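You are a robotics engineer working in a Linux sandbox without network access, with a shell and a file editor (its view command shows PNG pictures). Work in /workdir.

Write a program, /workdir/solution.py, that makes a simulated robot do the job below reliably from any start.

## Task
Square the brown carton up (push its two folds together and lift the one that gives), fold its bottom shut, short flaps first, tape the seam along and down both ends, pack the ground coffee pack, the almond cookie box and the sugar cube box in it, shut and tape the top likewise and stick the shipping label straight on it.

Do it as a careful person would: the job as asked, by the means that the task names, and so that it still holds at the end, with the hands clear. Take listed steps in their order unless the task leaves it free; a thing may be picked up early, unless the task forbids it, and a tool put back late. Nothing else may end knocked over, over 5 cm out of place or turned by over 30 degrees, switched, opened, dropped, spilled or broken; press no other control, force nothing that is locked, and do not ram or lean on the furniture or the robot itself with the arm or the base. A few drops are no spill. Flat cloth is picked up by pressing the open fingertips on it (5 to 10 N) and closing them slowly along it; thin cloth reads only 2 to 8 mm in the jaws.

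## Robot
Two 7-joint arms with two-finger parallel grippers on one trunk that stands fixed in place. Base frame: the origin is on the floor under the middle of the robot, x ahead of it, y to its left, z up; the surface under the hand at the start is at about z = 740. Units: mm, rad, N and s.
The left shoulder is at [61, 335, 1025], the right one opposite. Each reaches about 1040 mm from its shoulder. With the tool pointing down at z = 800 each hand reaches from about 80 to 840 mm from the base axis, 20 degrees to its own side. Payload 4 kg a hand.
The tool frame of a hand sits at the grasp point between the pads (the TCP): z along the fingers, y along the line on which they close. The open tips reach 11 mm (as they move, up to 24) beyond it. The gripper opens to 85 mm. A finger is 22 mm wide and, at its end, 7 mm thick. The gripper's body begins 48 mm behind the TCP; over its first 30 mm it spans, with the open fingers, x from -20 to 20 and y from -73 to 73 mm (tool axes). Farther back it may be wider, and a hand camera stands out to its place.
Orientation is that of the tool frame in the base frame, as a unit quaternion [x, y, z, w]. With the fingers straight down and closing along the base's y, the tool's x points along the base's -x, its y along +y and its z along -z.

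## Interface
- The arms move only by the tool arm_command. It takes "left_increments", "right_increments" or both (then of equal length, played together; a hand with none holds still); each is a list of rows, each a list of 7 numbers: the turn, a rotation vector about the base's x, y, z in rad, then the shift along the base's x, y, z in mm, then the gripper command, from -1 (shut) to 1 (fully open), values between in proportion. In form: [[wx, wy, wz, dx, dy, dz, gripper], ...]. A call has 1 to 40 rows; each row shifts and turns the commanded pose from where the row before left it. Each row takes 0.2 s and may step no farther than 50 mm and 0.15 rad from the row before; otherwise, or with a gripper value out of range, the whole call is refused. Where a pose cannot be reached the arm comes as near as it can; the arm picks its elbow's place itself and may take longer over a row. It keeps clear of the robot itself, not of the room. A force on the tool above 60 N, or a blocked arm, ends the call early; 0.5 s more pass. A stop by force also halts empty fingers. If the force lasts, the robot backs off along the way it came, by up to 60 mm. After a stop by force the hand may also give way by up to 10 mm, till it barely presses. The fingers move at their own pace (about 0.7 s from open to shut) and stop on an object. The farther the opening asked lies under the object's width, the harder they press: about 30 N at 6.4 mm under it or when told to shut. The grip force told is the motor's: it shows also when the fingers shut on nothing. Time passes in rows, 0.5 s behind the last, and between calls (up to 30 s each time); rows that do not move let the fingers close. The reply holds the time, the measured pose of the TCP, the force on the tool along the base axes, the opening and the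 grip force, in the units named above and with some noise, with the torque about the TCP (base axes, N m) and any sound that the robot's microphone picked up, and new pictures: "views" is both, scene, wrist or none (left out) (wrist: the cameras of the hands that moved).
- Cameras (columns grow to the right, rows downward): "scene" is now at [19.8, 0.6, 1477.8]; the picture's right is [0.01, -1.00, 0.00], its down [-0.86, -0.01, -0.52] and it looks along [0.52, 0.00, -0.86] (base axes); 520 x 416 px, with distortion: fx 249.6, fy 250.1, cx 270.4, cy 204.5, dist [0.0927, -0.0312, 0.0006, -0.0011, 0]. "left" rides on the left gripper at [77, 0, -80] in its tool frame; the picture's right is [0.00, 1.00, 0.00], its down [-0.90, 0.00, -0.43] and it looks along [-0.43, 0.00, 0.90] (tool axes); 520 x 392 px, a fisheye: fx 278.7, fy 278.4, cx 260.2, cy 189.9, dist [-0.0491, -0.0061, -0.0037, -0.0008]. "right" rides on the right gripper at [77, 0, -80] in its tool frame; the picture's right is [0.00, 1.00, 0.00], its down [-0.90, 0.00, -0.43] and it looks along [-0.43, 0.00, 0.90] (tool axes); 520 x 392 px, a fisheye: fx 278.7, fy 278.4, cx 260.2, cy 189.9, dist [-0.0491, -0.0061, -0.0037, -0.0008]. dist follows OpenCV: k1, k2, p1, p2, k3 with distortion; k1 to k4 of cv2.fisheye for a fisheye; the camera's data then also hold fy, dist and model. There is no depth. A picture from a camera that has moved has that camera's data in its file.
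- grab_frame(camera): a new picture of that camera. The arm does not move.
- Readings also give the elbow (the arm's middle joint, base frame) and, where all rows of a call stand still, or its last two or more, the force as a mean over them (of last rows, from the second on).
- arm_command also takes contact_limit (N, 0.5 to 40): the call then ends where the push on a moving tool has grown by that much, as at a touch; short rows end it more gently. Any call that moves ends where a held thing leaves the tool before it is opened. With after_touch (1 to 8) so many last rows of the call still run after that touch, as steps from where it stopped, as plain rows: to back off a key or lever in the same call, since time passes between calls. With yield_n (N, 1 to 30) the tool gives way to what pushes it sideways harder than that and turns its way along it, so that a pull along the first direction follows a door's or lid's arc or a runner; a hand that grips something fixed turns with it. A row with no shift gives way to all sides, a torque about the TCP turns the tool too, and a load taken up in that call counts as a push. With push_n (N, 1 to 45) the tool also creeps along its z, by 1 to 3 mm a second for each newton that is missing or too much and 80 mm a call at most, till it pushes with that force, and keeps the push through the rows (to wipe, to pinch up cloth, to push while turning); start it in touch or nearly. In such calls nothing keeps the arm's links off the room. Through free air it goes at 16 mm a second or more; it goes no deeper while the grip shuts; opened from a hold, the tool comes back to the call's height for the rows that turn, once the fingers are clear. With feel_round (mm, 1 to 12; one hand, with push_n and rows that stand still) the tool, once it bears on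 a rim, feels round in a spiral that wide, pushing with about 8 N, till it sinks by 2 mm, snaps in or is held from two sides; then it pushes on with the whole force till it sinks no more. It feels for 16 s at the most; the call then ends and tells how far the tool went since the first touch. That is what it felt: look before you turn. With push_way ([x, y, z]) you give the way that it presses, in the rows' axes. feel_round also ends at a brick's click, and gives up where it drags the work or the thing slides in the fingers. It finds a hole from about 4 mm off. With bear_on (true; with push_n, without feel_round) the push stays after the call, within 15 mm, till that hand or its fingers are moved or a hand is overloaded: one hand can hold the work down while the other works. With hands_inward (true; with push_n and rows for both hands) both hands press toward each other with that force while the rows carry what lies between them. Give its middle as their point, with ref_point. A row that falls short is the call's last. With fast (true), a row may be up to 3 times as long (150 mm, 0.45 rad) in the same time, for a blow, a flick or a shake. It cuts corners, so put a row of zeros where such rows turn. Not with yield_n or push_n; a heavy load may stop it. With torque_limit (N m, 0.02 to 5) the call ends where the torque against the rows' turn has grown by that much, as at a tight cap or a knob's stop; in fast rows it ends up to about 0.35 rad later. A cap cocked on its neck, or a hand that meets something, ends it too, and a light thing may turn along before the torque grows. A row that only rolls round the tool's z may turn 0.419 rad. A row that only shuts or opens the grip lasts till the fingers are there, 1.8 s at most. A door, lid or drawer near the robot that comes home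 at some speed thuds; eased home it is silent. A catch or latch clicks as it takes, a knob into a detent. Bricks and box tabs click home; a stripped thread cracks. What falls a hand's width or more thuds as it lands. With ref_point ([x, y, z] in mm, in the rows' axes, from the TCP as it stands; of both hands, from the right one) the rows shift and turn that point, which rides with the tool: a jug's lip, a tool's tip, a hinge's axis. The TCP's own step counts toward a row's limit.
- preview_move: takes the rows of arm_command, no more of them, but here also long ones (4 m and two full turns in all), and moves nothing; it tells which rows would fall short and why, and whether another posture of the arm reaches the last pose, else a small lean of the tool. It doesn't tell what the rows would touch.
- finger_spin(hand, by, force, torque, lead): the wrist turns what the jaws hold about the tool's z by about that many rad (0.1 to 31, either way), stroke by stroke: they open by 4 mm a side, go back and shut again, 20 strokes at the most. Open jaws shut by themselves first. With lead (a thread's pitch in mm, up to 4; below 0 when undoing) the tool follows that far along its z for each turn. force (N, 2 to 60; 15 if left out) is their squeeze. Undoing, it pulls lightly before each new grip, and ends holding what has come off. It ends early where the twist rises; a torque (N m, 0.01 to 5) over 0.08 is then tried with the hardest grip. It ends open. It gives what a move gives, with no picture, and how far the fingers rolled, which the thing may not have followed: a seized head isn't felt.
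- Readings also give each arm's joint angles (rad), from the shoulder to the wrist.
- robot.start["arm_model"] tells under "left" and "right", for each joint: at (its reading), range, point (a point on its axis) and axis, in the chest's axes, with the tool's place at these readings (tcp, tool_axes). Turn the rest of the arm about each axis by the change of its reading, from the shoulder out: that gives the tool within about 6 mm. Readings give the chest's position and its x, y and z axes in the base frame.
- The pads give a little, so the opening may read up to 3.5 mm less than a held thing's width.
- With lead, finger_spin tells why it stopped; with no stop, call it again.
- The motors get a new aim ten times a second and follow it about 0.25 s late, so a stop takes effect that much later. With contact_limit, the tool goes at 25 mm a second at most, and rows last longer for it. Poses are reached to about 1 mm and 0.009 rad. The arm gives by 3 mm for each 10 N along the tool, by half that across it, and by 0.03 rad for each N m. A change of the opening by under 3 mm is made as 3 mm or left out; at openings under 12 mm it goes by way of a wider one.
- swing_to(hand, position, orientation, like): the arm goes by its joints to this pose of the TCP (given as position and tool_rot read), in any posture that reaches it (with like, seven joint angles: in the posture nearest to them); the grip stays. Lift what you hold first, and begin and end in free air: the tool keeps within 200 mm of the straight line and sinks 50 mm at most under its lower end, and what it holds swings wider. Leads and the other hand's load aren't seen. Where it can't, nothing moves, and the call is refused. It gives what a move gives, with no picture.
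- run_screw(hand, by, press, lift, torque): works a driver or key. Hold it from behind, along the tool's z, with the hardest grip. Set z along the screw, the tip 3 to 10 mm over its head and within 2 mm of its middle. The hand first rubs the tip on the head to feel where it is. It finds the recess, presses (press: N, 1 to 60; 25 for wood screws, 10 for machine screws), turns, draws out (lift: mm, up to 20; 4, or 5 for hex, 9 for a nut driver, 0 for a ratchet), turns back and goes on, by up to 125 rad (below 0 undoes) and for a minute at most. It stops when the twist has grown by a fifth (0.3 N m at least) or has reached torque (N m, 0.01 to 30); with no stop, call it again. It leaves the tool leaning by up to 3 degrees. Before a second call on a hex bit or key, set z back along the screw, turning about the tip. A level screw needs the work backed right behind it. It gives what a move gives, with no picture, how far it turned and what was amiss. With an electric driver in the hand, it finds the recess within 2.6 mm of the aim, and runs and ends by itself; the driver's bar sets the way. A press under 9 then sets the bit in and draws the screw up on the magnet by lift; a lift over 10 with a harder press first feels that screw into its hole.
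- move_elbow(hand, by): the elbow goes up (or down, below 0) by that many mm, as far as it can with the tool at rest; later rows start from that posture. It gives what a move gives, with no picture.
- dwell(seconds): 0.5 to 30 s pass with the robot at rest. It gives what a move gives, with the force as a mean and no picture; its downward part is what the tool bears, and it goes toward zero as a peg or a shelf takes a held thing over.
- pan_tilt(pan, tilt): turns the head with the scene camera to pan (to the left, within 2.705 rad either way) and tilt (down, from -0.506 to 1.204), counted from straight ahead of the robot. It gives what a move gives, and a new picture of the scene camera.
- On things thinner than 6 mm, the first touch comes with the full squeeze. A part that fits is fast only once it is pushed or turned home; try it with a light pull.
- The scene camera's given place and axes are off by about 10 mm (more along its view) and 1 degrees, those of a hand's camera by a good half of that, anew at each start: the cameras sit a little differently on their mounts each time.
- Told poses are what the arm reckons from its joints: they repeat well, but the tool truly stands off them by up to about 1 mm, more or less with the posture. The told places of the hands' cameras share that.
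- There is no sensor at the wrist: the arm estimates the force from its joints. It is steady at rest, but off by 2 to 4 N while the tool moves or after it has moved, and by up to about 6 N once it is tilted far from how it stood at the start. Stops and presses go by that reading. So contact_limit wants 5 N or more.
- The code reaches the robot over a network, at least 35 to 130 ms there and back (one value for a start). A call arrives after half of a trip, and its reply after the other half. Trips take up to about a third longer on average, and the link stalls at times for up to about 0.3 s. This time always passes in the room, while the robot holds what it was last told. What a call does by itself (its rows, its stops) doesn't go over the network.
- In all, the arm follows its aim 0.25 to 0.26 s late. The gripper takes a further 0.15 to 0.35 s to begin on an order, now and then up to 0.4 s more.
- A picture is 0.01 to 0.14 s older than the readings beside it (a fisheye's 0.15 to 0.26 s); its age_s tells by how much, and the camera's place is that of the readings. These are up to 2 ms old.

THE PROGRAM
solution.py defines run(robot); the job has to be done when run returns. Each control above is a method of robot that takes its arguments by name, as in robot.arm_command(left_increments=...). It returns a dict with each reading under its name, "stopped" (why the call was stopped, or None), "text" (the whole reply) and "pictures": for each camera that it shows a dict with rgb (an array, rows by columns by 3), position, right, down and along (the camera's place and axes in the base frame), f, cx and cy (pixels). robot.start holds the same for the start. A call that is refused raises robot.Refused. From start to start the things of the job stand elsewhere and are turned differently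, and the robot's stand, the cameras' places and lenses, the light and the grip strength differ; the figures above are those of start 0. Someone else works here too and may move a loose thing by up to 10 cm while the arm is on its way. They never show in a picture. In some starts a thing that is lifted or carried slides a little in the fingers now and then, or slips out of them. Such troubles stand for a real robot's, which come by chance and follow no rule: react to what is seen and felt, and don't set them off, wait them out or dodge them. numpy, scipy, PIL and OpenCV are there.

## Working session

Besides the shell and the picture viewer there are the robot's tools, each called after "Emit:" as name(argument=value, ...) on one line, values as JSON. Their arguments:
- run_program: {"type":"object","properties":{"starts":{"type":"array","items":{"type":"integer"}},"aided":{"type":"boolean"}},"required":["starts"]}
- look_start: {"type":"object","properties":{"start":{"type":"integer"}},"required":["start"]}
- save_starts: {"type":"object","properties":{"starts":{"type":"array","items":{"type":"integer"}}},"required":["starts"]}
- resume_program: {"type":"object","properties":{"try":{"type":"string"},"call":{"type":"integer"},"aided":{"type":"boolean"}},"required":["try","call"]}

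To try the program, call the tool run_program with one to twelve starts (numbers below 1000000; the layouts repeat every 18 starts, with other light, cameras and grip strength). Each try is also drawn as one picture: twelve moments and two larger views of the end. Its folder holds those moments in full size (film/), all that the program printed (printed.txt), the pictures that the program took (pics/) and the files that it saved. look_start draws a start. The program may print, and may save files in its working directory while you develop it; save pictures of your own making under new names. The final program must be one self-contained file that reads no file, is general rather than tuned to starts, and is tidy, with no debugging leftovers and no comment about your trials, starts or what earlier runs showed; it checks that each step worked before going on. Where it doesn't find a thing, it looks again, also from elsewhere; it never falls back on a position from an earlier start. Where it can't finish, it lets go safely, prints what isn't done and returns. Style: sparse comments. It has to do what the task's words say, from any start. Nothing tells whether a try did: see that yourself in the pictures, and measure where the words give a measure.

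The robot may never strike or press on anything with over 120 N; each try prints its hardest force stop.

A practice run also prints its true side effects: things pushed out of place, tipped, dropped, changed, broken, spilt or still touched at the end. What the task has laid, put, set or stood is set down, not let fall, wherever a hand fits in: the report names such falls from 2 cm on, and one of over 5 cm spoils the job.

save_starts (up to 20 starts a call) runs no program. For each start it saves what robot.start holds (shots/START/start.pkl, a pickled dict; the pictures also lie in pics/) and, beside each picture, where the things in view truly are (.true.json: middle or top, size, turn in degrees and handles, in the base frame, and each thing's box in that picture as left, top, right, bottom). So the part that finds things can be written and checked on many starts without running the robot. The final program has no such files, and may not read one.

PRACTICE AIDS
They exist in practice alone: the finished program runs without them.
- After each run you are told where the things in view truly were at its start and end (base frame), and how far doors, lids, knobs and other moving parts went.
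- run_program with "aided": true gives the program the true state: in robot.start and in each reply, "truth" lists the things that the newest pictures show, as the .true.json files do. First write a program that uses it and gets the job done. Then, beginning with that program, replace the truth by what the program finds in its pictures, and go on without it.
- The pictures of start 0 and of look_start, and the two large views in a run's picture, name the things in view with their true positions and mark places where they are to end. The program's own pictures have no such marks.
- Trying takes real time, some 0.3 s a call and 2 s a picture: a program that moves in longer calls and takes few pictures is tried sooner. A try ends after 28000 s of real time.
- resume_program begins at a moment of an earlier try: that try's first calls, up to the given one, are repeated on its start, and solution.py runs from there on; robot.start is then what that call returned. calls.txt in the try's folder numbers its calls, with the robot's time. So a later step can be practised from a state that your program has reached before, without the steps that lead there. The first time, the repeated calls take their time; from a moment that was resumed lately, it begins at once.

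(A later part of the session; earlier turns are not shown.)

Emit:
run_program(starts=[216,218,220,221,223,224,226,227,228,229,230,231], aided=true)

```text
start 216: the program ran to its end; ended at 734 s after 380 calls; force stops 0; side effects: none; picture: runs/044_start216/film.png
truly, at the start (base frame, mm): brown carton middle [360.0, -152.0, 742.0], turned -106.0 degrees; ground coffee pack middle [356.0, 32.0, 760.0], turned 5.0 degrees; brown carton inside top [317.0, -140.0, 813.0], turned -106.0 degrees; almond cookie box middle [275.0, 252.0, 759.0], turned -153.0 degrees; sugar cube box middle [463.0, 172.0, 755.0], turned 114.0 degrees; shipping label middle [531.0, 31.0, 815.0], turned -93.0 degrees; label feeder middle [561.0, 29.0, 777.0], turned -93.0 degrees; red napkin middle [552.0, 371.0, 748.0], its own corners [[522.0, 498.0, 741.0], [591.0, 316.0, 754.0], [569.0, 418.0, 755.0], [680.0, 365.0, 749.0]], 36% lying open; brown carton back top flap middle [403.0, -311.0, 751.0], turned to 0.0 degrees (shut 90.0, open 0.0); brown carton front top flap middle [442.0, -177.0, 742.0], turned to 0.0 degrees (shut 90.0, open 0.0); brown carton left top flap middle [447.0, -147.0, 748.0], turned to 0.0 degrees (shut 90.0, open 0.0); brown carton back wall middle [320.0, -287.0, 751.0], turned to 178.0 degrees (shut 90.0, open 0.0); brown carton left wall middle [368.0, -123.0, 748.0], turned to 2.0 degrees (shut 90.0, open 0.0); red tape gun middle [456.0, -470.0, 769.0], turned 5.0 degrees; carton leaflet middle [785.0, -183.0, 873.0], turned -91.0 degrees; brown carton left bottom flap middle [289.0, -100.0, 748.0], turned to 0.0 degrees (shut 90.0, open 0.0)
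truly, at the end (base frame, mm): brown carton middle [477.0, -137.0, 792.0], turned 5.0 degrees; shipping label middle [485.0, -171.0, 845.0], turned -85.0 degrees; red tape gun middle [461.0, -471.0, 769.0], turned 5.0 degrees; red napkin middle [552.0, 371.0, 748.0], its own corners [[522.0, 498.0, 741.0], [591.0, 316.0, 754.0], [569.0, 418.0, 755.0], [680.0, 365.0, 749.0]], 36% lying open; brown carton back top flap middle [493.0, -243.0, 843.0], turned to 89.9 degrees (shut 90.0, open 0.0); brown carton back wall middle [496.0, -279.0, 792.0], turned to 92.7 degrees (shut 90.0, open 0.0); brown carton left top flap middle [421.0, -212.0, 839.0], turned to 89.9 degrees (shut 90.0, open 0.0); brown carton right top flap middle [553.0, -204.0, 839.0], turned to 89.9 degrees (shut 90.0, open 0.0); brown carton front top flap middle [481.0, -172.0, 843.0], turned to 90.2 degrees (shut 90.0, open 0.0); brown carton left wall middle [385.0, -217.0, 792.0], turned to 87.3 degrees (shut 90.0, open 0.0); brown carton right wall middle [588.0, -199.0, 792.0], turned to 87.3 degrees (shut 90.0, open 0.0)
truly, parts that move: brown carton back top flap turns from 90 (shut) to 0 (open) degrees: 0 at the start, -77.3 to 90.3 on the way, 89.9 at the end; brown carton front top flap turns from 90 (shut) to 0 (open) degrees: 0 at the start, -71.3 to 90.3 on the way, 90.2 at the end; brown carton left top flap turns from 90 (shut) to 0 (open) degrees: 0 at the start, 0 to 107.8 on the way, 89.9 at the end; brown carton back wall turns from 90 (shut) to 0 (open) degrees: 178 at the start, 50.9 to 178 on the way, 92.7 at the end; brown carton left wall turns from 90 (shut) to 0 (open) degrees: 2 at the start, 2 to 129.1 on the way, 87.3 at the end; brown carton left bottom flap turns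 from 90 (shut) to 0 (open) degrees: 0 at the start, 0 to 116.4 on the way, 89.7 at the end; brown carton back bottom flap turns from 90 (shut) to 0 (open) degrees: 0 at the start, -49.8 to 90.3 on the way, 90 at the end; brown carton front bottom flap turns from 90 (shut) to 0 (open) degrees: 0 at the start, -30.5 to 90.3 on the way, 90 at the end

start 218: the program ran to its end; ended at 775 s after 403 calls; force stops 0; side effects: none; picture: runs/044_start218/film.png
truly, at the start (base frame, mm): brown carton middle [356.0, -51.0, 742.0], turned -92.0 degrees; ground coffee pack middle [312.0, 165.0, 760.0], turned 90.0 degrees; brown carton inside top [311.0, -50.0, 813.0], turned -92.0 degrees; almond cookie box middle [316.0, 297.0, 759.0], turned -21.0 degrees; sugar cube box middle [431.0, 173.0, 755.0], turned -70.0 degrees; shipping label middle [552.0, 194.0, 815.0], turned -81.0 degrees; carton leaflet middle [702.0, -136.0, 873.0], turned -93.0 degrees; red napkin middle [552.0, 421.0, 748.0], its own corners [[522.0, 548.0, 741.0], [591.0, 366.0, 754.0], [569.0, 468.0, 755.0], [680.0, 415.0, 749.0]], 36% lying open; label feeder middle [582.0, 199.0, 777.0], turned -81.0 degrees; brown carton front top flap middle [442.0, -54.0, 742.0], turned to 0.0 degrees (shut 90.0, open 0.0); brown carton left top flap middle [439.0, -24.0, 748.0], turned to 0.0 degrees (shut 90.0, open 0.0); brown carton back top flap middle [437.0, -194.0, 751.0], turned to 0.0 degrees (shut 90.0, open 0.0); brown carton left wall middle [357.0, -21.0, 748.0], turned to 2.0 degrees (shut 90.0, open 0.0); brown carton back wall middle [351.0, -191.0, 751.0], turned to 178.0 degrees (shut 90.0, open 0.0); brown carton left bottom flap middle [275.0, -18.0, 748.0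], turned to 0.0 degrees (shut 90.0, open 0.0); brown carton front bottom flap middle [270.0, -48.0, 742.0], turned to 0.0 degrees (shut 90.0, open 0.0)
truly, at the end (base frame, mm): brown carton middle [449.0, -99.0, 792.0], turned 5.0 degrees; shipping label middle [457.0, -132.0, 845.0], turned -84.0 degrees; red tape gun middle [378.0, -359.0, 769.0], turned -1.0 degrees; red napkin middle [552.0, 421.0, 748.0], its own corners [[522.0, 548.0, 741.0], [591.0, 366.0, 754.0], [569.0, 468.0, 755.0], [680.0, 415.0, 749.0]], 36% lying open; brown carton back top flap middle [465.0, -206.0, 843.0], turned to 89.8 degrees (shut 90.0, open 0.0); label feeder middle [582.0, 199.0, 777.0], turned -81.0 degrees; brown carton back wall middle [468.0, -242.0, 792.0], turned to 92.7 degrees (shut 90.0, open 0.0); brown carton left top flap middle [392.0, -175.0, 839.0], turned to 89.7 degrees (shut 90.0, open 0.0); brown carton right top flap middle [525.0, -166.0, 839.0], turned to 89.7 degrees (shut 90.0, open 0.0); brown carton front top flap middle [452.0, -135.0, 843.0], turned to 90.1 degrees (shut 90.0, open 0.0); brown carton left wall middle [357.0, -179.0, 792.0], turned to 87.3 degrees (shut 90.0, open 0.0); brown carton right wall middle [560.0, -162.0, 792.0], turned to 87.3 degrees (shut 90.0, open 0.0)
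truly, parts that move: brown carton front top flap turns from 90 (shut) to 0 (open) degrees: 0 at the start, -78.4 to 90.3 on the way, 90.1 at the end; brown carton left top flap turns from 90 (shut) to 0 (open) degrees: 0 at the start, 0 to 107.6 on the way, 89.7 at the end; brown carton back top flap turns from 90 (shut) to 0 (open) degrees: 0 at the start, -76.6 to 90.3 on the way, 89.8 at the end; brown carton left wall turns from 90 (shut) to 0 (open) degrees: 2 at the start, 2 to 128.5 on the way, 87.3 at the end; brown carton back wall turns from 90 (shut) to 0 (open) degrees: 178 at the start, 51.5 to 178 on the way, 92.7 at the end; brown carton left bottom flap turns from 90 (shut) to 0 (open) degrees: 0 at the start, 0 to 111 on the way, 89.7 at the end; brown carton front bottom flap turns from 90 (shut) to 0 (open) degrees: 0 at the start, -38.7 to 90.9 on the way, 90 at the end; brown carton back bottom flap turns from 90 (shut) to 0 (open) degrees: 0 at the start, -42.5 to 90.3 on the way, 90 at the end

start 220: the program ran to its end; ended at 770 s after 378 calls; force stops 0; side effects: none; picture: runs/044_start220/film.png
truly, at the start (base frame, mm): brown carton middle [401.0, -117.0, 742.0], turned -80.0 degrees; ground coffee pack middle [268.0, 71.0, 760.0], turned 168.0 degrees; brown carton inside top [357.0, -125.0, 813.0], turned -80.0 degrees; almond cookie box middle [273.0, 234.0, 759.0], turned 123.0 degrees; sugar cube box middle [446.0, 121.0, 755.0], turned -172.0 degrees; shipping label middle [545.0, 132.0, 815.0], turned -78.0 degrees; label feeder middle [574.0, 138.0, 777.0], turned -78.0 degrees; brown carton back top flap middle [511.0, -239.0, 751.0], turned to 0.0 degrees (shut 90.0, open 0.0); red napkin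 middle [552.0, 371.0, 748.0], its own corners [[522.0, 498.0, 741.0], [591.0, 316.0, 754.0], [569.0, 418.0, 755.0], [680.0, 365.0, 749.0]], 36% lying open; brown carton back wall middle [426.0, -254.0, 751.0], turned to 178.0 degrees (shut 90.0, open 0.0); brown carton front top flap middle [486.0, -101.0, 742.0], turned to 0.0 degrees (shut 90.0, open 0.0); brown carton left top flap middle [477.0, -73.0, 748.0], turned to 0.0 degrees (shut 90.0, open 0.0); brown carton left wall middle [396.0, -87.0, 748.0], turned to 2.0 degrees (shut 90.0, open 0.0); brown carton back bottom flap middle [341.0, -270.0, 751.0], turned to 0.0 degrees (shut 90.0, open 0.0); red tape gun middle [461.0, -443.0, 769.0], turned 3.0 degrees; carton leaflet middle [790.0, -172.0, 873.0], turned -94.0 degrees
truly, at the end (base frame, mm): brown carton middle [451.0, -123.0, 792.0], turned 21.0 degrees; shipping label middle [467.0, -154.0, 845.0], turned -69.0 degrees; red tape gun middle [461.0, -441.0, 769.0], turned 1.0 degrees; red napkin middle [552.0, 371.0, 748.0], its own corners [[522.0, 498.0, 741.0], [591.0, 316.0, 754.0], [569.0, 418.0, 755.0], [680.0, 365.0, 749.0]], 36% lying open; brown carton back top flap middle [493.0, -222.0, 843.0], turned to 90.1 degrees (shut 90.0, open 0.0); brown carton left top flap middle [416.0, -212.0, 839.0], turned to 89.9 degrees (shut 90.0, open 0.0); brown carton back wall middle [506.0, -255.0, 792.0], turned to 91.8 degrees (shut 90.0, open 0.0); brown carton left wall middle [383.0, -226.0, 792.0], turned to 88.2 degrees (shut 90.0, open 0.0); label feeder middle [574.0, 138.0, 777.0], turned -78.0 degrees; brown carton front top flap middle [463.0, -156.0, 843.0], turned to 90.2 degrees (shut 90.0, open 0.0); brown carton right top flap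 middle [540.0, -166.0, 839.0], turned to 89.9 degrees (shut 90.0, open 0.0)
truly, parts that move: brown carton back top flap turns from 90 (shut) to 0 (open) degrees: 0 at the start, -78.3 to 90.3 on the way, 90.1 at the end; brown carton back wall turns from 90 (shut) to 0 (open) degrees: 178 at the start, 50.8 to 178 on the way, 91.8 at the end; brown carton front top flap turns from 90 (shut) to 0 (open) degrees: 0 at the start, -76.4 to 90.3 on the way, 90.2 at the end; brown carton left top flap turns from 90 (shut) to 0 (open) degrees: 0 at the start, 0 to 106.1 on the way, 89.9 at the end; brown carton left wall turns from 90 (shut) to 0 (open) degrees: 2 at the start, 2 to 129.2 on the way, 88.2 at the end; brown carton back bottom flap turns from 90 (shut) to 0 (open) degrees: 0 at the start, -38.3 to 90.3 on the way, 90 at the end; brown carton right wall turns from 90 (shut) to 0 (open) degrees: 2 at the start, 2 to 129.2 on the way, 88.2 at the end; brown carton right top flap turns from 90 (shut) to 0 (open) degrees: -0 at the start, -0 to 106.8 on the way, 89.9 at the end

start 221: the program ran to its end; ended at 646 s after 322 calls; force stops 0; side effects: none; picture: runs/044_start221/film.png
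truly, at the start (base frame, mm): brown carton middle [567.0, -167.0, 742.0], turned -59.0 degrees; ground coffee pack middle [494.0, 28.0, 760.0], turned 9.0 degrees; brown carton inside top [529.0, -190.0, 813.0], turned -59.0 degrees; almond cookie box middle [498.0, 163.0, 759.0], turned 93.0 degrees; sugar cube box middle [614.0, 103.0, 755.0], turned -106.0 degrees; shipping label middle [706.0, 77.0, 815.0], turned -94.0 degrees; brown carton left bottom flap middle [481.0, -184.0, 748.0], turned to 0.0 degrees (shut 90.0, open 0.0); brown carton front bottom flap middle [494.0, -212.0, 742.0], turned to 0.0 degrees (shut 90.0, open 0.0); brown carton left wall middle [552.0, -141.0, 748.0], turned to 2.0 degrees (shut 90.0, open 0.0); brown carton back bottom flap middle [567.0, -331.0, 751.0], turned to 0.0 degrees (shut 90.0, open 0.0); brown carton left top flap middle [622.0, -98.0, 748.0], turned to 0.0 degrees (shut 90.0, open 0.0); brown carton back wall middle [640.0, -286.0, 751.0], turned to 178.0 degrees (shut 90.0, open 0.0); brown carton front top flap middle [641.0, -122.0, 742.0], turned to 0.0 degrees (shut 90.0, open 0.0); label feeder middle [736.0, 75.0, 777.0], turned -94.0 degrees; brown carton back top flap middle [714.0, -241.0, 751.0], turned to 0.0 degrees (shut 90.0, open 0.0)
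truly, at the end (base frame, mm): brown carton middle [509.0, -131.0, 792.0], turned 11.0 degrees; shipping label middle [706.0, 77.0, 815.0], turned -94.0 degrees; red tape gun middle [604.0, -508.0, 769.0], turned -4.0 degrees; brown carton back top flap middle [535.0, -236.0, 843.0], turned to 90.3 degrees (shut 90.0, open 0.0); brown carton left top flap middle [460.0, -212.0, 839.0], turned to 90.0 degrees (shut 90.0, open 0.0); brown carton back wall middle [541.0, -271.0, 792.0], turned to 92.2 degrees (shut 90.0, open 0.0); brown carton left wall middle [425.0, -220.0, 792.0], turned to 87.8 degrees (shut 90.0, open 0.0); brown carton front top flap middle [516.0, -166.0, 843.0], turned to 90.3 degrees (shut 90.0, open 0.0); brown carton right top flap middle [590.0, -190.0, 839.0], turned to 90.0 degrees (shut 90.0, open 0.0); red napkin middle [752.0, 321.0, 748.0], its own corners [[722.0, 448.0, 741.0], [791.0, 267.0, 754.0], [769.0, 368.0, 755.0], [880.0, 315.0, 749.0]], 36% lying open
truly, parts that move: brown carton left bottom flap turns from 90 (shut) to 0 (open) degrees: 0 at the start, 0 to 112.7 on the way, 89.7 at the end; brown carton front bottom flap turns from 90 (shut) to 0 (open) degrees: 0 at the start, -44.7 to 90.3 on the way, 90 at the end; brown carton left wall turns from 90 (shut) to 0 (open) degrees: 2 at the start, 2 to 129.2 on the way, 87.8 at the end; brown carton back bottom flap turns from 90 (shut) to 0 (open) degrees: 0 at the start, -36 to 90.3 on the way, 90 at the end; brown carton left top flap turns from 90 (shut) to 0 (open) degrees: 0 at the start, 0 to 107.6 on the way, 90 at the end; brown carton back wall turns from 90 (shut) to 0 (open) degrees: 178 at the start, 50.8 to 178 on the way, 92.2 at the end; brown carton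 front top flap turns from 90 (shut) to 0 (open) degrees: 0 at the start, -73.7 to 90.3 on the way, 90.3 at the end; brown carton back top flap turns from 90 (shut) to 0 (open) degrees: 0 at the start, -78.4 to 90.3 on the way, 90.3 at the end
Stopped: a pose is out of reach. Not done: taping the top, labelling.

start 223: the program ran to its end; ended at 292 s after 150 calls; force stops 1, the hardest at 64 N; side effects: gp gun is still touched; picture: runs/044_start223/film.png
truly, at the start (base frame, mm): brown carton middle [422.0, -202.0, 742.0], turned -95.0 degrees; ground coffee pack middle [390.0, 0.0, 760.0], turned 9.0 degrees; brown carton inside top [378.0, -198.0, 813.0], turned -95.0 degrees; almond cookie box middle [277.0, 95.0, 759.0], turned 94.0 degrees; sugar cube box middle [397.0, 121.0, 755.0], turned 80.0 degrees; shipping label middle [540.0, 38.0, 815.0], turned -120.0 degrees; brown carton back top flap middle [496.0, -349.0, 751.0], turned to 0.0 degrees (shut 90.0, open 0.0); brown carton back wall middle [410.0, -341.0, 751.0], turned to 178.0 degrees (shut 90.0, open 0.0); brown carton front top flap middle [508.0, -209.0, 742.0], turned to 0.0 degrees (shut 90.0, open 0.0); brown carton left top flap middle [507.0, -179.0, 748.0], turned to 0.0 degrees (shut 90.0, open 0.0); brown carton left wall middle [425.0, -172.0, 748.0], turned to 2.0 degrees (shut 90.0, open 0.0); brown carton back bottom flap middle [324.0, -334.0, 751.0], turned to 0.0 degrees (shut 90.0, open 0.0); label feeder middle [566.0, 23.0, 777.0], turned -120.0 degrees; brown carton front bottom flap middle [336.0, -194.0, 742.0], turned to 0.0 degrees (shut 90.0, open 0.0); brown carton left bottom flap middle [342.0, -165.0, 748.0], turned to 0.0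 degrees (shut 90.0, open 0.0); carton leaflet middle [760.0, -239.0, 873.0], turned -89.0 degrees
truly, at the end (base frame, mm): brown carton middle [435.0, -566.0, 858.0], turned -57.0 degrees; ground coffee pack middle [390.0, 0.0, 760.0], turned 9.0 degrees; brown carton inside top [494.0, -527.0, 904.0], turned -57.0 degrees; almond cookie box middle [277.0, 95.0, 759.0], turned 94.0 degrees; sugar cube box middle [397.0, 121.0, 755.0], turned 80.0 degrees; shipping label middle [540.0, 38.0, 815.0], turned -120.0 degrees; red tape gun middle [428.0, -543.0, 941.0], turned -6.0 degrees; brown carton front bottom flap middle [463.0, -547.0, 913.0], turned to 82.8 degrees (shut 90.0, open 0.0); brown carton left bottom flap middle [458.0, -471.0, 907.0], turned to 89.1 degrees (shut 90.0, open 0.0); brown carton left wall middle [439.0, -441.0, 859.0], turned to 90.5 degrees (shut 90.0, open 0.0); brown carton right bottom flap middle [529.0, -582.0, 907.0], turned to 89.2 degrees (shut 90.0, open 0.0); brown carton back bottom flap middle [533.0, -500.0, 938.0], turned to 41.3 degrees (shut 90.0, open 0.0); brown carton front top flap middle [425.0, -572.0, 773.0], turned to -21.9 degrees (shut 90.0, open 0.0); brown carton right wall middle [550.0, -611.0, 859.0], turned to 90.5 degrees (shut 90.0, open 0.0); brown carton back wall middle [554.0, -486.0, 861.0], turned to 89.5 degrees (shut 90.0, open 0.0); brown carton left top flap middle [441.0, -439.0, 777.0], turned to -0.0 degrees (shut 90.0, open 0.0)
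truly, parts that move: brown carton back top flap turns from 90 (shut) to 0 (open) degrees: 0 at the start, -0.6 to 13.9 on the way, 2.9 at the end; brown carton back wall turns from 90 (shut) to 0 (open) degrees: 178 at the start, 50.8 to 178 on the way, 89.5 at the end; brown carton front top flap turns from 90 (shut) to 0 (open) degrees: 0 at the start, -21.9 to 10 on the way, -21.9 at the end; brown carton left top flap turns from 90 (shut) to 0 (open) degrees: 0 at the start, 0 to 0 on the way, -0 at the end; brown carton left wall turns from 90 (shut) to 0 (open) degrees: 2 at the start, 2 to 129.2 on the way, 90.5 at the end; brown carton back bottom flap turns from 90 (shut) to 0 (open) degrees: 0 at the start, -49 to 90.1 on the way, 41.3 at the end; brown carton front bottom flap turns from 90 (shut) to 0 (open) degrees: 0 at the start, -30.5 to 90.3 on the way, 82.8 at the end; brown carton left bottom flap turns from 90 (shut) to 0 (open) degrees: 0 at the start, 0 to 111.5 on the way, 89.1 at the end
Stopped: no tape comes off the roll. Not done: taping the bottom, turning the carton over, opening the top, packing, folding the top, taping the top, labelling.

start 224: the program ran to its end; ended at 750 s after 399 calls; force stops 0; side effects: none; picture: runs/044_start224/film.png
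truly, at the start (base frame, mm): brown carton middle [636.0, -215.0, 742.0], turned -79.0 degrees; ground coffee pack middle [421.0, 8.0, 760.0], turned -88.0 degrees; brown carton inside top [592.0, -224.0, 813.0], turned -79.0 degrees; almond cookie box middle [393.0, -197.0, 759.0], turned 33.0 degrees; sugar cube box middle [568.0, 13.0, 755.0], turned -75.0 degrees; shipping label middle [706.0, -26.0, 815.0], turned -90.0 degrees; red tape gun middle [531.0, -554.0, 769.0], turned 3.0 degrees; brown carton back bottom flap middle [578.0, -369.0, 751.0], turned to 0.0 degrees (shut 90.0, open 0.0); brown carton back wall middle [663.0, -352.0, 751.0], turned to 178.0 degrees (shut 90.0, open 0.0); brown carton front bottom flap middle [551.0, -232.0, 742.0], turned to 0.0 degrees (shut 90.0, open 0.0); brown carton back top flap middle [748.0, -336.0, 751.0], turned to 0.0 degrees (shut 90.0, open 0.0); brown carton left bottom flap middle [549.0, -201.0, 748.0], turned to 0.0 degrees (shut 90.0, open 0.0); brown carton left wall middle [630.0, -186.0, 748.0], turned to 2.0 degrees (shut 90.0, open 0.0); carton leaflet middle [888.0, -339.0, 873.0], turned -80.0 degrees; brown carton front top flap middle [721.0, -199.0, 742.0], turned to 0.0 degrees (shut 90.0, open 0.0); brown carton left top flap middle [711.0, -170.0, 748.0], turned to 0.0 degrees (shut 90.0, open 0.0)
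truly, at the end (base frame, mm): brown carton middle [464.0, -122.0, 792.0], turned 12.0 degrees; shipping label middle [474.0, -156.0, 845.0], turned -78.0 degrees; red tape gun middle [530.0, -557.0, 769.0], turned 3.0 degrees; brown carton back top flap middle [492.0, -226.0, 843.0], turned to 90.1 degrees (shut 90.0, open 0.0); brown carton back wall middle [499.0, -261.0, 792.0], turned to 92.6 degrees (shut 90.0, open 0.0); brown carton left top flap middle [416.0, -203.0, 839.0], turned to 89.9 degrees (shut 90.0, open 0.0); brown carton left wall middle [382.0, -212.0, 792.0], turned to 87.4 degrees (shut 90.0, open 0.0); brown carton right top flap middle [546.0, -179.0, 839.0], turned to 89.9 degrees (shut 90.0, open 0.0); brown carton front top flap middle [471.0, -156.0, 843.0], turned to 90.2 degrees (shut 90.0, open 0.0); red napkin middle [702.0, 221.0, 748.0], its own corners [[672.0, 348.0, 741.0], [741.0, 166.0, 754.0], [719.0, 268.0, 755.0], [830.0, 215.0, 749.0]], 36% lying open; brown carton right wall middle [581.0, -170.0, 792.0], turned to 87.4 degrees (shut 90.0, open 0.0)
truly, parts that move: brown carton back bottom flap turns from 90 (shut) to 0 (open) degrees: 0 at the start, -46.8 to 90.3 on the way, 90 at the end; brown carton back wall turns from 90 (shut) to 0 (open) degrees: 178 at the start, 51.1 to 178 on the way, 92.6 at the end; brown carton front bottom flap turns from 90 (shut) to 0 (open) degrees: 0 at the start, -31.8 to 90.3 on the way, 90 at the end; brown carton back top flap turns from 90 (shut) to 0 (open) degrees: 0 at the start, -79.8 to 90.3 on the way, 90.1 at the end; brown carton left bottom flap turns from 90 (shut) to 0 (open) degrees: 0 at the start, 0 to 109.4 on the way, 89.7 at the end; brown carton left wall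 turns from 90 (shut) to 0 (open) degrees: 2 at the start, 2 to 128.9 on the way, 87.4 at the end; brown carton front top flap turns from 90 (shut) to 0 (open) degrees: 0 at the start, -73.2 to 90.3 on the way, 90.2 at the end; brown carton left top flap turns from 90 (shut) to 0 (open) degrees: 0 at the start, 0 to 108.5 on the way, 89.9 at the end

start 226: the program ran to its end; ended at 748 s after 372 calls; force stops 0; side effects: none; picture: runs/044_start226/film.png
truly, at the start (base frame, mm): brown carton middle [522.0, -122.0, 742.0], turned -4.0 degrees; ground coffee pack middle [367.0, 84.0, 760.0], turned 14.0 degrees; brown carton inside top [519.0, -166.0, 813.0], turned -4.0 degrees; almond cookie box middle [379.0, 203.0, 759.0], turned 20.0 degrees; sugar cube box middle [504.0, 125.0, 755.0], turned -86.0 degrees; shipping label middle [664.0, 120.0, 815.0], turned -97.0 degrees; brown carton left bottom flap middle [487.0, -202.0, 748.0], turned to 0.0 degrees (shut 90.0, open 0.0); brown carton front bottom flap middle [517.0, -208.0, 742.0], turned to 0.0 degrees (shut 90.0, open 0.0); brown carton left wall middle [492.0, -120.0, 748.0], turned to 2.0 degrees (shut 90.0, open 0.0); red tape gun middle [485.0, -419.0, 769.0], turned 26.0 degrees; brown carton back bottom flap middle [656.0, -217.0, 751.0], turned to 0.0 degrees (shut 90.0, open 0.0); brown carton left top flap middle [497.0, -38.0, 748.0], turned to 0.0 degrees (shut 90.0, open 0.0); brown carton back wall middle [662.0, -131.0, 751.0], turned to 178.0 degrees (shut 90.0, open 0.0); brown carton front top flap middle [528.0, -36.0, 742.0], turned to 0.0 degrees (shut 90.0, open 0.0); brown carton back top flap middle [667.0, -45.0, 751.0], turned to 0.0 degrees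 (shut 90.0, open 0.0); label feeder middle [694.0, 116.0, 777.0], turned -97.0 degrees
truly, at the end (base frame, mm): brown carton middle [425.0, -98.0, 792.0], turned 31.0 degrees; shipping label middle [447.0, -125.0, 845.0], turned -59.0 degrees; red tape gun middle [486.0, -424.0, 769.0], turned 27.0 degrees; red napkin middle [652.0, 371.0, 747.0], its own corners [[622.0, 498.0, 741.0], [691.0, 316.0, 754.0], [669.0, 418.0, 755.0], [780.0, 365.0, 749.0]], 37% lying open; brown carton back top flap middle [486.0, -187.0, 843.0], turned to 90.0 degrees (shut 90.0, open 0.0); brown carton left top flap middle [407.0, -190.0, 839.0], turned to 89.9 degrees (shut 90.0, open 0.0); brown carton back wall middle [504.0, -218.0, 792.0], turned to 92.7 degrees (shut 90.0, open 0.0); brown carton left wall middle [377.0, -210.0, 792.0], turned to 87.3 degrees (shut 90.0, open 0.0); brown carton front top flap middle [443.0, -128.0, 843.0], turned to 90.2 degrees (shut 90.0, open 0.0); brown carton right top flap middle [522.0, -125.0, 839.0], turned to 89.9 degrees (shut 90.0, open 0.0)
truly, parts that move: brown carton left bottom flap turns from 90 (shut) to 0 (open) degrees: 0 at the start, 0 to 112 on the way, 89.7 at the end; brown carton front bottom flap turns from 90 (shut) to 0 (open) degrees: 0 at the start, -34.8 to 90.3 on the way, 90 at the end; brown carton left wall turns from 90 (shut) to 0 (open) degrees: 2 at the start, 2 to 129 on the way, 87.3 at the end; brown carton back bottom flap turns from 90 (shut) to 0 (open) degrees: 0 at the start, -46.1 to 90.3 on the way, 90 at the end; brown carton left top flap turns from 90 (shut) to 0 (open) degrees: 0 at the start, 0 to 107.2 on the way, 89.9 at the end; brown carton back wall turns from 90 (shut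) to 0 (open) degrees: 178 at the start, 51 to 178 on the way, 92.7 at the end; brown carton front top flap turns from 90 (shut) to 0 (open) degrees: 0 at the start, -78.3 to 90.3 on the way, 90.2 at the end; brown carton back top flap turns from 90 (shut) to 0 (open) degrees: 0 at the start, -76.5 to 90.3 on the way, 90 at the end

start 227: the program ran to its end; ended at 708 s after 364 calls; force stops 0; side effects: none; picture: runs/044_start227/film.png
truly, at the start (base frame, mm): brown carton middle [574.0, -126.0, 742.0], turned -91.0 degrees; ground coffee pack middle [442.0, 37.0, 760.0], turned -107.0 degrees; brown carton inside top [529.0, -126.0, 813.0], turned -91.0 degrees; almond cookie box middle [538.0, 148.0, 759.0], turned -180.0 degrees; sugar cube box middle [579.0, 28.0, 755.0], turned -16.0 degrees; shipping label middle [697.0, 99.0, 815.0], turned -104.0 degrees; brown carton back bottom flap middle [485.0, -265.0, 751.0], turned to 0.0 degrees (shut 90.0, open 0.0); label feeder middle [726.0, 92.0, 777.0], turned -104.0 degrees; brown carton back wall middle [571.0, -266.0, 751.0], turned to 178.0 degrees (shut 90.0, open 0.0); brown carton front bottom flap middle [488.0, -125.0, 742.0], turned to 0.0 degrees (shut 90.0, open 0.0); red napkin middle [703.0, 321.0, 748.0], its own corners [[672.0, 448.0, 741.0], [741.0, 266.0, 754.0], [719.0, 368.0, 755.0], [830.0, 315.0, 749.0]], 36% lying open; brown carton left bottom flap middle [492.0, -95.0, 748.0], turned to 0.0 degrees (shut 90.0, open 0.0); brown carton left wall middle [575.0, -96.0, 748.0], turned to 2.0 degrees (shut 90.0, open 0.0); brown carton back top flap middle [658.0, -268.0, 751.0], turned to 0.0 degrees (shut 90.0, open 0.0); brown carton front top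 flap middle [660.0, -128.0, 742.0], turned to 0.0 degrees (shut 90.0, open 0.0); brown carton left top flap middle [657.0, -98.0, 748.0], turned to 0.0 degrees (shut 90.0, open 0.0)
truly, at the end (base frame, mm): brown carton middle [473.0, -171.0, 792.0], turned 13.0 degrees; shipping label middle [487.0, -205.0, 845.0], turned -76.0 degrees; red tape gun middle [512.0, -541.0, 769.0], turned 5.0 degrees; brown carton back top flap middle [503.0, -275.0, 843.0], turned to 90.0 degrees (shut 90.0, open 0.0); brown carton left top flap middle [427.0, -255.0, 839.0], turned to 89.9 degrees (shut 90.0, open 0.0); brown carton back wall middle [511.0, -310.0, 792.0], turned to 92.5 degrees (shut 90.0, open 0.0); brown carton left wall middle [393.0, -264.0, 792.0], turned to 87.5 degrees (shut 90.0, open 0.0); brown carton front top flap middle [481.0, -206.0, 843.0], turned to 90.2 degrees (shut 90.0, open 0.0); brown carton right top flap middle [557.0, -227.0, 839.0], turned to 89.9 degrees (shut 90.0, open 0.0); red napkin middle [702.0, 320.0, 747.0], its own corners [[672.0, 448.0, 741.0], [742.0, 264.0, 755.0], [719.0, 368.0, 755.0], [830.0, 315.0, 749.0]], 37% lying open; brown carton right wall middle [591.0, -217.0, 792.0], turned to 87.5 degrees (shut 90.0, open 0.0)
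truly, parts that move: brown carton back bottom flap turns from 90 (shut) to 0 (open) degrees: 0 at the start, -44.5 to 90.3 on the way, 90 at the end; brown carton back wall turns from 90 (shut) to 0 (open) degrees: 178 at the start, 51.4 to 178 on the way, 92.5 at the end; brown carton front bottom flap turns from 90 (shut) to 0 (open) degrees: 0 at the start, -37.2 to 90.3 on the way, 90 at the end; brown carton left bottom flap turns from 90 (shut) to 0 (open) degrees: 0 at the start, 0 to 115.9 on the way, 89.7 at the end; brown carton left wall turns from 90 (shut) to 0 (open) degrees: 2 at the start, 2 to 128.6 on the way, 87.5 at the end; brown carton back top flap turns from 90 (shut) to 0 (open) degrees: 0 at the start, -77.7 to 90.3 on the way, 90 at the end; brown carton front top flap turns from 90 (shut) to 0 (open) degrees: 0 at the start, -79.6 to 90.3 on the way, 90.2 at the end; brown carton left top flap turns from 90 (shut) to 0 (open) degrees: 0 at the start, 0 to 108.1 on the way, 89.9 at the end

start 228: the program ran to its end; ended at 788 s after 405 calls; force stops 0; side effects: none; picture: runs/044_start228/film.png
truly, at the start (base frame, mm): brown carton middle [567.0, -254.0, 742.0], turned -89.0 degrees; ground coffee pack middle [437.0, -29.0, 760.0], turned 3.0 degrees; brown carton inside top [523.0, -255.0, 813.0], turned -89.0 degrees; almond cookie box middle [452.0, 82.0, 759.0], turned 110.0 degrees; sugar cube box middle [578.0, -66.0, 755.0], turned -154.0 degrees; shipping label middle [688.0, -61.0, 815.0], turned -90.0 degrees; brown carton back bottom flap middle [484.0, -395.0, 751.0], turned to 0.0 degrees (shut 90.0, open 0.0); brown carton front bottom flap middle [481.0, -255.0, 742.0], turned to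 0.0 degrees (shut 90.0, open 0.0); brown carton left bottom flap middle [484.0, -225.0, 748.0], turned to 0.0 degrees (shut 90.0, open 0.0); brown carton back wall middle [570.0, -393.0, 751.0], turned to 178.0 degrees (shut 90.0, open 0.0); brown carton left wall middle [567.0, -223.0, 748.0], turned to 2.0 degrees (shut 90.0, open 0.0); red napkin middle [703.0, 221.0, 748.0], its own corners [[672.0, 348.0, 741.0], [741.0, 166.0, 754.0], [719.0, 268.0, 755.0], [830.0, 215.0, 749.0]], 36% lying open; label feeder middle [718.0, -61.0, 777.0], turned -90.0 degrees; brown carton back top flap middle [657.0, -391.0, 751.0], turned to 0.0 degrees (shut 90.0, open 0.0); brown carton left top flap middle [649.0, -222.0, 748.0], turned to 0.0 degrees (shut 90.0, open 0.0); brown carton front top flap middle [654.0, -252.0, 742.0], turned to 0.0 degrees (shut 90.0, open 0.0)
truly, at the end (base frame, mm): brown carton middle [453.0, -154.0, 792.0], turned 22.0 degrees; shipping label middle [471.0, -186.0, 845.0], turned -66.0 degrees; red tape gun middle [512.0, -594.0, 769.0], turned 2.0 degrees; brown carton back top flap middle [500.0, -252.0, 843.0], turned to 90.0 degrees (shut 90.0, open 0.0); brown carton left top flap middle [421.0, -243.0, 839.0], turned to 89.9 degrees (shut 90.0, open 0.0); brown carton back wall middle [513.0, -285.0, 792.0], turned to 92.6 degrees (shut 90.0, open 0.0); brown carton left wall middle [389.0, -258.0, 792.0], turned to 87.4 degrees (shut 90.0, open 0.0); brown carton front top flap middle [467.0, -187.0, 843.0], turned to 90.2 degrees (shut 90.0, open 0.0); brown carton right top flap middle [545.0, -196.0, 839.0], turned to 89.9 degrees (shut 90.0, open 0.0); red napkin middle [703.0, 221.0, 748.0], its own corners [[672.0, 348.0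, 741.0], [741.0, 166.0, 754.0], [719.0, 268.0, 755.0], [830.0, 215.0, 749.0]], 36% lying open; brown carton right wall middle [578.0, -181.0, 792.0], turned to 87.4 degrees (shut 90.0, open 0.0); carton leaflet middle [824.0, -424.0, 873.0], turned -88.0 degrees
truly, parts that move: brown carton back bottom flap turns from 90 (shut) to 0 (open) degrees: 0 at the start, -45.4 to 90.3 on the way, 90 at the end; brown carton front bottom flap turns from 90 (shut) to 0 (open) degrees: 0 at the start, -35 to 90.3 on the way, 90 at the end; brown carton left bottom flap turns from 90 (shut) to 0 (open) degrees: 0 at the start, 0 to 111.8 on the way, 89.7 at the end; brown carton back wall turns from 90 (shut) to 0 (open) degrees: 178 at the start, 50.8 to 178 on the way, 92.6 at the end; brown carton left wall turns from 90 (shut) to 0 (open) degrees: 2 at the start, 2 to 129.2 on the way, 87.4 at the end; brown carton back top flap turns from 90 (shut) to 0 (open) degrees: 0 at the start, -76.2 to 90.3 on the way, 90 at the end; brown carton left top flap turns from 90 (shut) to 0 (open) degrees: 0 at the start, 0 to 107.3 on the way, 89.9 at the end; brown carton front top flap turns from 90 (shut) to 0 (open) degrees: 0 at the start, -77.9 to 90.3 on the way, 90.2 at the end

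start 229: the program ran to its end; ended at 648 s after 347 calls; force stops 0; side effects: none; picture: runs/044_start229/film.png
truly, at the start (base frame, mm): brown carton middle [560.0, -85.0, 742.0], turned -119.0 degrees; ground coffee pack middle [378.0, 87.0, 760.0], turned 165.0 degrees; brown carton inside top [521.0, -63.0, 813.0], turned -119.0 degrees; almond cookie box middle [497.0, 228.0, 759.0], turned -81.0 degrees; sugar cube box middle [352.0, 195.0, 755.0], turned 153.0 degrees; shipping label middle [628.0, 152.0, 815.0], turned -128.0 degrees; brown carton back wall middle [492.0, -207.0, 751.0], turned to 178.0 degrees (shut 90.0, open 0.0); brown carton back top flap middle [567.0, -249.0, 751.0], turned to 0.0 degrees (shut 90.0, open 0.0); brown carton back bottom flap middle [417.0, -165.0, 751.0], turned to 0.0 degrees (shut 90.0, open 0.0); brown carton left wall middle [575.0, -59.0, 748.0], turned to 2.0 degrees (shut 90.0, open 0.0); brown carton front top flap middle [635.0, -127.0, 742.0], turned to 0.0 degrees (shut 90.0, open 0.0); brown carton front bottom flap middle [485.0, -43.0, 742.0], turned to 0.0 degrees (shut 90.0, open 0.0); brown carton left top flap middle [647.0, -99.0, 748.0], turned to 0.0 degrees (shut 90.0, open 0.0); brown carton left bottom flap middle [503.0, -18.0, 748.0], turned to 0.0 degrees (shut 90.0, open 0.0); label feeder middle [652.0, 134.0, 777.0], turned -128.0 degrees; red napkin middle [652.0, 371.0, 748.0], its own corners [[622.0, 498.0, 741.0], [691.0, 316.0, 754.0], [669.0, 418.0, 755.0], [780.0, 365.0, 749.0]], 36% lying open
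truly, at the end (base frame, mm): brown carton middle [459.0, -133.0, 792.0], turned 17.0 degrees; shipping label middle [473.0, -164.0, 845.0], turned -73.0 degrees; red tape gun middle [499.0, -451.0, 769.0], turned 11.0 degrees; brown carton back top flap middle [494.0, -235.0, 843.0], turned to 90.1 degrees (shut 90.0, open 0.0); brown carton back wall middle [504.0, -269.0, 792.0], turned to 91.8 degrees (shut 90.0, open 0.0); brown carton left top flap middle [418.0, -219.0, 839.0], turned to 89.9 degrees (shut 90.0, open 0.0); red napkin middle [652.0, 370.0, 747.0], its own corners [[622.0, 498.0, 741.0], [692.0, 312.0, 757.0], [669.0, 418.0, 755.0], [780.0, 365.0, 749.0]], 37% lying open; brown carton left wall middle [384.0, -230.0, 792.0], turned to 88.2 degrees (shut 90.0, open 0.0); brown carton right top flap middle [545.0, -183.0, 839.0], turned to 89.9 degrees (shut 90.0, open 0.0); brown carton front top flap middle [469.0, -167.0, 843.0], turned to 90.2 degrees (shut 90.0, open 0.0); label feeder middle [652.0, 134.0, 777.0], turned -128.0 degrees; brown carton right wall middle [579.0, -172.0, 792.0], turned to 88.2 degrees (shut 90.0, open 0.0)
truly, parts that move: brown carton back wall turns from 90 (shut) to 0 (open) degrees: 178 at the start, 51.2 to 178 on the way, 91.8 at the end; brown carton back top flap turns from 90 (shut) to 0 (open) degrees: 0 at the start, -75.3 to 90.3 on the way, 90.1 at the end; brown carton back bottom flap turns from 90 (shut) to 0 (open) degrees: 0 at the start, -38.3 to 90.3 on the way, 90 at the end; brown carton left wall turns from 90 (shut) to 0 (open) degrees: 2 at the start, 2 to 128.8 on the way, 88.2 at the end; brown carton front top flap turns from 90 (shut) to 0 (open) degrees: 0 at the start, -79.3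 to 90.3 on the way, 90.2 at the end; brown carton front bottom flap turns from 90 (shut) to 0 (open) degrees: 0 at the start, -43.1 to 90.3 on the way, 90 at the end; brown carton left top flap turns from 90 (shut) to 0 (open) degrees: 0 at the start, 0 to 107.7 on the way, 89.9 at the end; brown carton left bottom flap turns from 90 (shut) to 0 (open) degrees: 0 at the start, 0 to 116.7 on the way, 89.7 at the end

start 230: the program ran to its end; ended at 682 s after 359 calls; force stops 0; side effects: none; picture: runs/044_start230/film.png
truly, at the start (base frame, mm): brown carton middle [429.0, -135.0, 742.0], turned -72.0 degrees; ground coffee pack middle [381.0, 84.0, 760.0], turned 1.0 degrees; brown carton inside top [387.0, -149.0, 813.0], turned -72.0 degrees; almond cookie box middle [442.0, 238.0, 759.0], turned -100.0 degrees; sugar cube box middle [512.0, 117.0, 755.0], turned 173.0 degrees; shipping label middle [668.0, 101.0, 815.0], turned -93.0 degrees; brown carton back top flap middle [555.0, -241.0, 751.0], turned to 0.0 degrees (shut 90.0, open 0.0); brown carton back wall middle [473.0, -268.0, 751.0], turned to 178.0 degrees (shut 90.0, open 0.0); brown carton front top flap middle [511.0, -108.0, 742.0], turned to 0.0 degrees (shut 90.0, open 0.0); brown carton left top flap middle [498.0, -81.0, 748.0], turned to 0.0 degrees (shut 90.0, open 0.0); brown carton left wall middle [420.0, -107.0, 748.0], turned to 2.0 degrees (shut 90.0, open 0.0); brown carton back bottom flap middle [391.0, -295.0, 751.0], turned to 0.0 degrees (shut 90.0, open 0.0); brown carton front bottom flap middle [347.0, -162.0, 742.0], turned to 0.0 degrees (shut 90.0, open 0.0); brown carton left bottom flap middle [341.0, -133.0, 748.0], turned to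 0.0 degrees (shut 90.0, open 0.0); label feeder middle [698.0, 99.0, 777.0], turned -93.0 degrees; red tape gun middle [515.0, -456.0, 769.0], turned 1.0 degrees
truly, at the end (base frame, mm): brown carton middle [473.0, -141.0, 792.0], turned 12.0 degrees; shipping label middle [488.0, -174.0, 845.0], turned -77.0 degrees; red tape gun middle [516.0, -456.0, 769.0], turned 0.0 degrees; brown carton back top flap middle [502.0, -246.0, 843.0], turned to 90.1 degrees (shut 90.0, open 0.0); brown carton back wall middle [510.0, -280.0, 792.0], turned to 92.6 degrees (shut 90.0, open 0.0); brown carton left top flap middle [426.0, -224.0, 839.0], turned to 89.9 degrees (shut 90.0, open 0.0); red napkin middle [652.0, 371.0, 747.0], its own corners [[622.0, 498.0, 741.0], [691.0, 316.0, 754.0], [669.0, 418.0, 755.0], [780.0, 365.0, 749.0]], 36% lying open; brown carton left wall middle [392.0, -233.0, 792.0], turned to 87.4 degrees (shut 90.0, open 0.0); brown carton right top flap middle [556.0, -198.0, 839.0], turned to 89.9 degrees (shut 90.0, open 0.0); brown carton front top flap middle [481.0, -176.0, 843.0], turned to 90.2 degrees (shut 90.0, open 0.0); brown carton right wall middle [591.0, -189.0, 792.0], turned to 87.4 degrees (shut 90.0, open 0.0)
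truly, parts that move: brown carton back top flap turns from 90 (shut) to 0 (open) degrees: 0 at the start, -79.2 to 90.3 on the way, 90.1 at the end; brown carton back wall turns from 90 (shut) to 0 (open) degrees: 178 at the start, 51.2 to 178 on the way, 92.6 at the end; brown carton front top flap turns from 90 (shut) to 0 (open) degrees: 0 at the start, -75.4 to 90.3 on the way, 90.2 at the end; brown carton left top flap turns from 90 (shut) to 0 (open) degrees: 0 at the start, 0 to 107.4 on the way, 89.9 at the end; brown carton left wall turns from 90 (shut) to 0 (open) degrees: 2 at the start, 2 to 128.8 on the way, 87.4 at the end; brown carton back bottom flap turns from 90 (shut) to 0 (open) degrees: 0 at the start, -35.7 to 90.3 on the way, 90 at the end; brown carton front bottom flap turns from 90 (shut) to 0 (open) degrees: 0 at the start, -44.1 to 90.3 on the way, 90 at the end; brown carton left bottom flap turns from 90 (shut) to 0 (open) degrees: 0 at the start, 0 to 112.7 on the way, 89.7 at the end

start 231: the program ran to its end; ended at 706 s after 367 calls; force stops 0; side effects: none; picture: runs/044_start231/film.png
truly, at the start (base frame, mm): brown carton middle [429.0, -149.0, 742.0], turned -76.0 degrees; ground coffee pack middle [433.0, 23.0, 760.0], turned -11.0 degrees; brown carton inside top [386.0, -159.0, 813.0], turned -76.0 degrees; almond cookie box middle [487.0, 151.0, 759.0], turned -131.0 degrees; sugar cube box middle [725.0, -33.0, 755.0], turned -152.0 degrees; shipping label middle [697.0, 102.0, 815.0], turned -77.0 degrees; brown carton back wall middle [462.0, -285.0, 751.0], turned to 178.0 degrees (shut 90.0, open 0.0); brown carton back top flap middle [546.0, -265.0, 751.0], turned to 0.0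 degrees (shut 90.0, open 0.0); brown carton back bottom flap middle [378.0, -305.0, 751.0], turned to 0.0 degrees (shut 90.0, open 0.0); label feeder middle [726.0, 109.0, 777.0], turned -77.0 degrees; red tape gun middle [514.0, -463.0, 769.0], turned 6.0 degrees; brown carton left wall middle [422.0, -120.0, 748.0], turned to 2.0 degrees (shut 90.0, open 0.0); brown carton front top flap middle [513.0, -129.0, 742.0], turned to 0.0 degrees (shut 90.0, open 0.0); brown carton front bottom flap middle [345.0, -169.0, 742.0], turned to 0.0 degrees (shut 90.0, open 0.0); brown carton left top flap middle [502.0, -100.0, 748.0], turned to 0.0 degrees (shut 90.0, open 0.0); red napkin middle [702.0, 321.0, 748.0], its own corners [[672.0, 448.0, 741.0], [741.0, 266.0, 754.0], [719.0, 368.0, 755.0], [830.0, 315.0, 749.0]], 36% lying open
truly, at the end (base frame, mm): brown carton middle [466.0, -134.0, 792.0], turned 10.0 degrees; shipping label middle [474.0, -168.0, 845.0], turned -80.0 degrees; red tape gun middle [509.0, -481.0, 769.0], turned 7.0 degrees; brown carton back top flap middle [491.0, -239.0, 843.0], turned to 90.1 degrees (shut 90.0, open 0.0); brown carton back wall middle [497.0, -274.0, 792.0], turned to 92.5 degrees (shut 90.0, open 0.0); brown carton left top flap middle [416.0, -214.0, 839.0], turned to 89.9 degrees (shut 90.0, open 0.0); brown carton right top flap middle [547.0, -194.0, 839.0], turned to 89.9 degrees (shut 90.0, open 0.0); brown carton left wall middle [381.0, -222.0, 792.0], turned to 87.5 degrees (shut 90.0, open 0.0); brown carton front top flap middle [472.0, -169.0, 843.0], turned to 90.2 degrees (shut 90.0, open 0.0); red napkin middle [702.0, 321.0, 748.0], its own corners [[672.0, 448.0, 741.0], [741.0, 266.0, 754.0],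 [719.0, 368.0, 755.0], [830.0, 315.0, 749.0]], 36% lying open; brown carton right wall middle [582.0, -186.0, 792.0], turned to 87.5 degrees (shut 90.0, open 0.0)
truly, parts that move: brown carton back wall turns from 90 (shut) to 0 (open) degrees: 178 at the start, 51.2 to 178 on the way, 92.5 at the end; brown carton back top flap turns from 90 (shut) to 0 (open) degrees: 0 at the start, -77.2 to 90.3 on the way, 90.1 at the end; brown carton back bottom flap turns from 90 (shut) to 0 (open) degrees: 0 at the start, -48 to 90.3 on the way, 90 at the end; brown carton left wall turns from 90 (shut) to 0 (open) degrees: 2 at the start, 2 to 128.8 on the way, 87.5 at the end; brown carton front top flap turns from 90 (shut) to 0 (open) degrees: 0 at the start, -73.3 to 90.3 on the way, 90.2 at the end; brown carton front bottom flap turns from 90 (shut) to 0 (open) degrees: 0 at the start, -32.2 to 90.3 on the way, 90 at the end; brown carton left top flap turns from 90 (shut) to 0 (open) degrees: 0 at the start, 0 to 108 on the way, 89.9 at the end; brown carton right wall turns from 90 (shut) to 0 (open) degrees: 2 at the start, 2 to 128.8 on the way, 87.5 at the end
```

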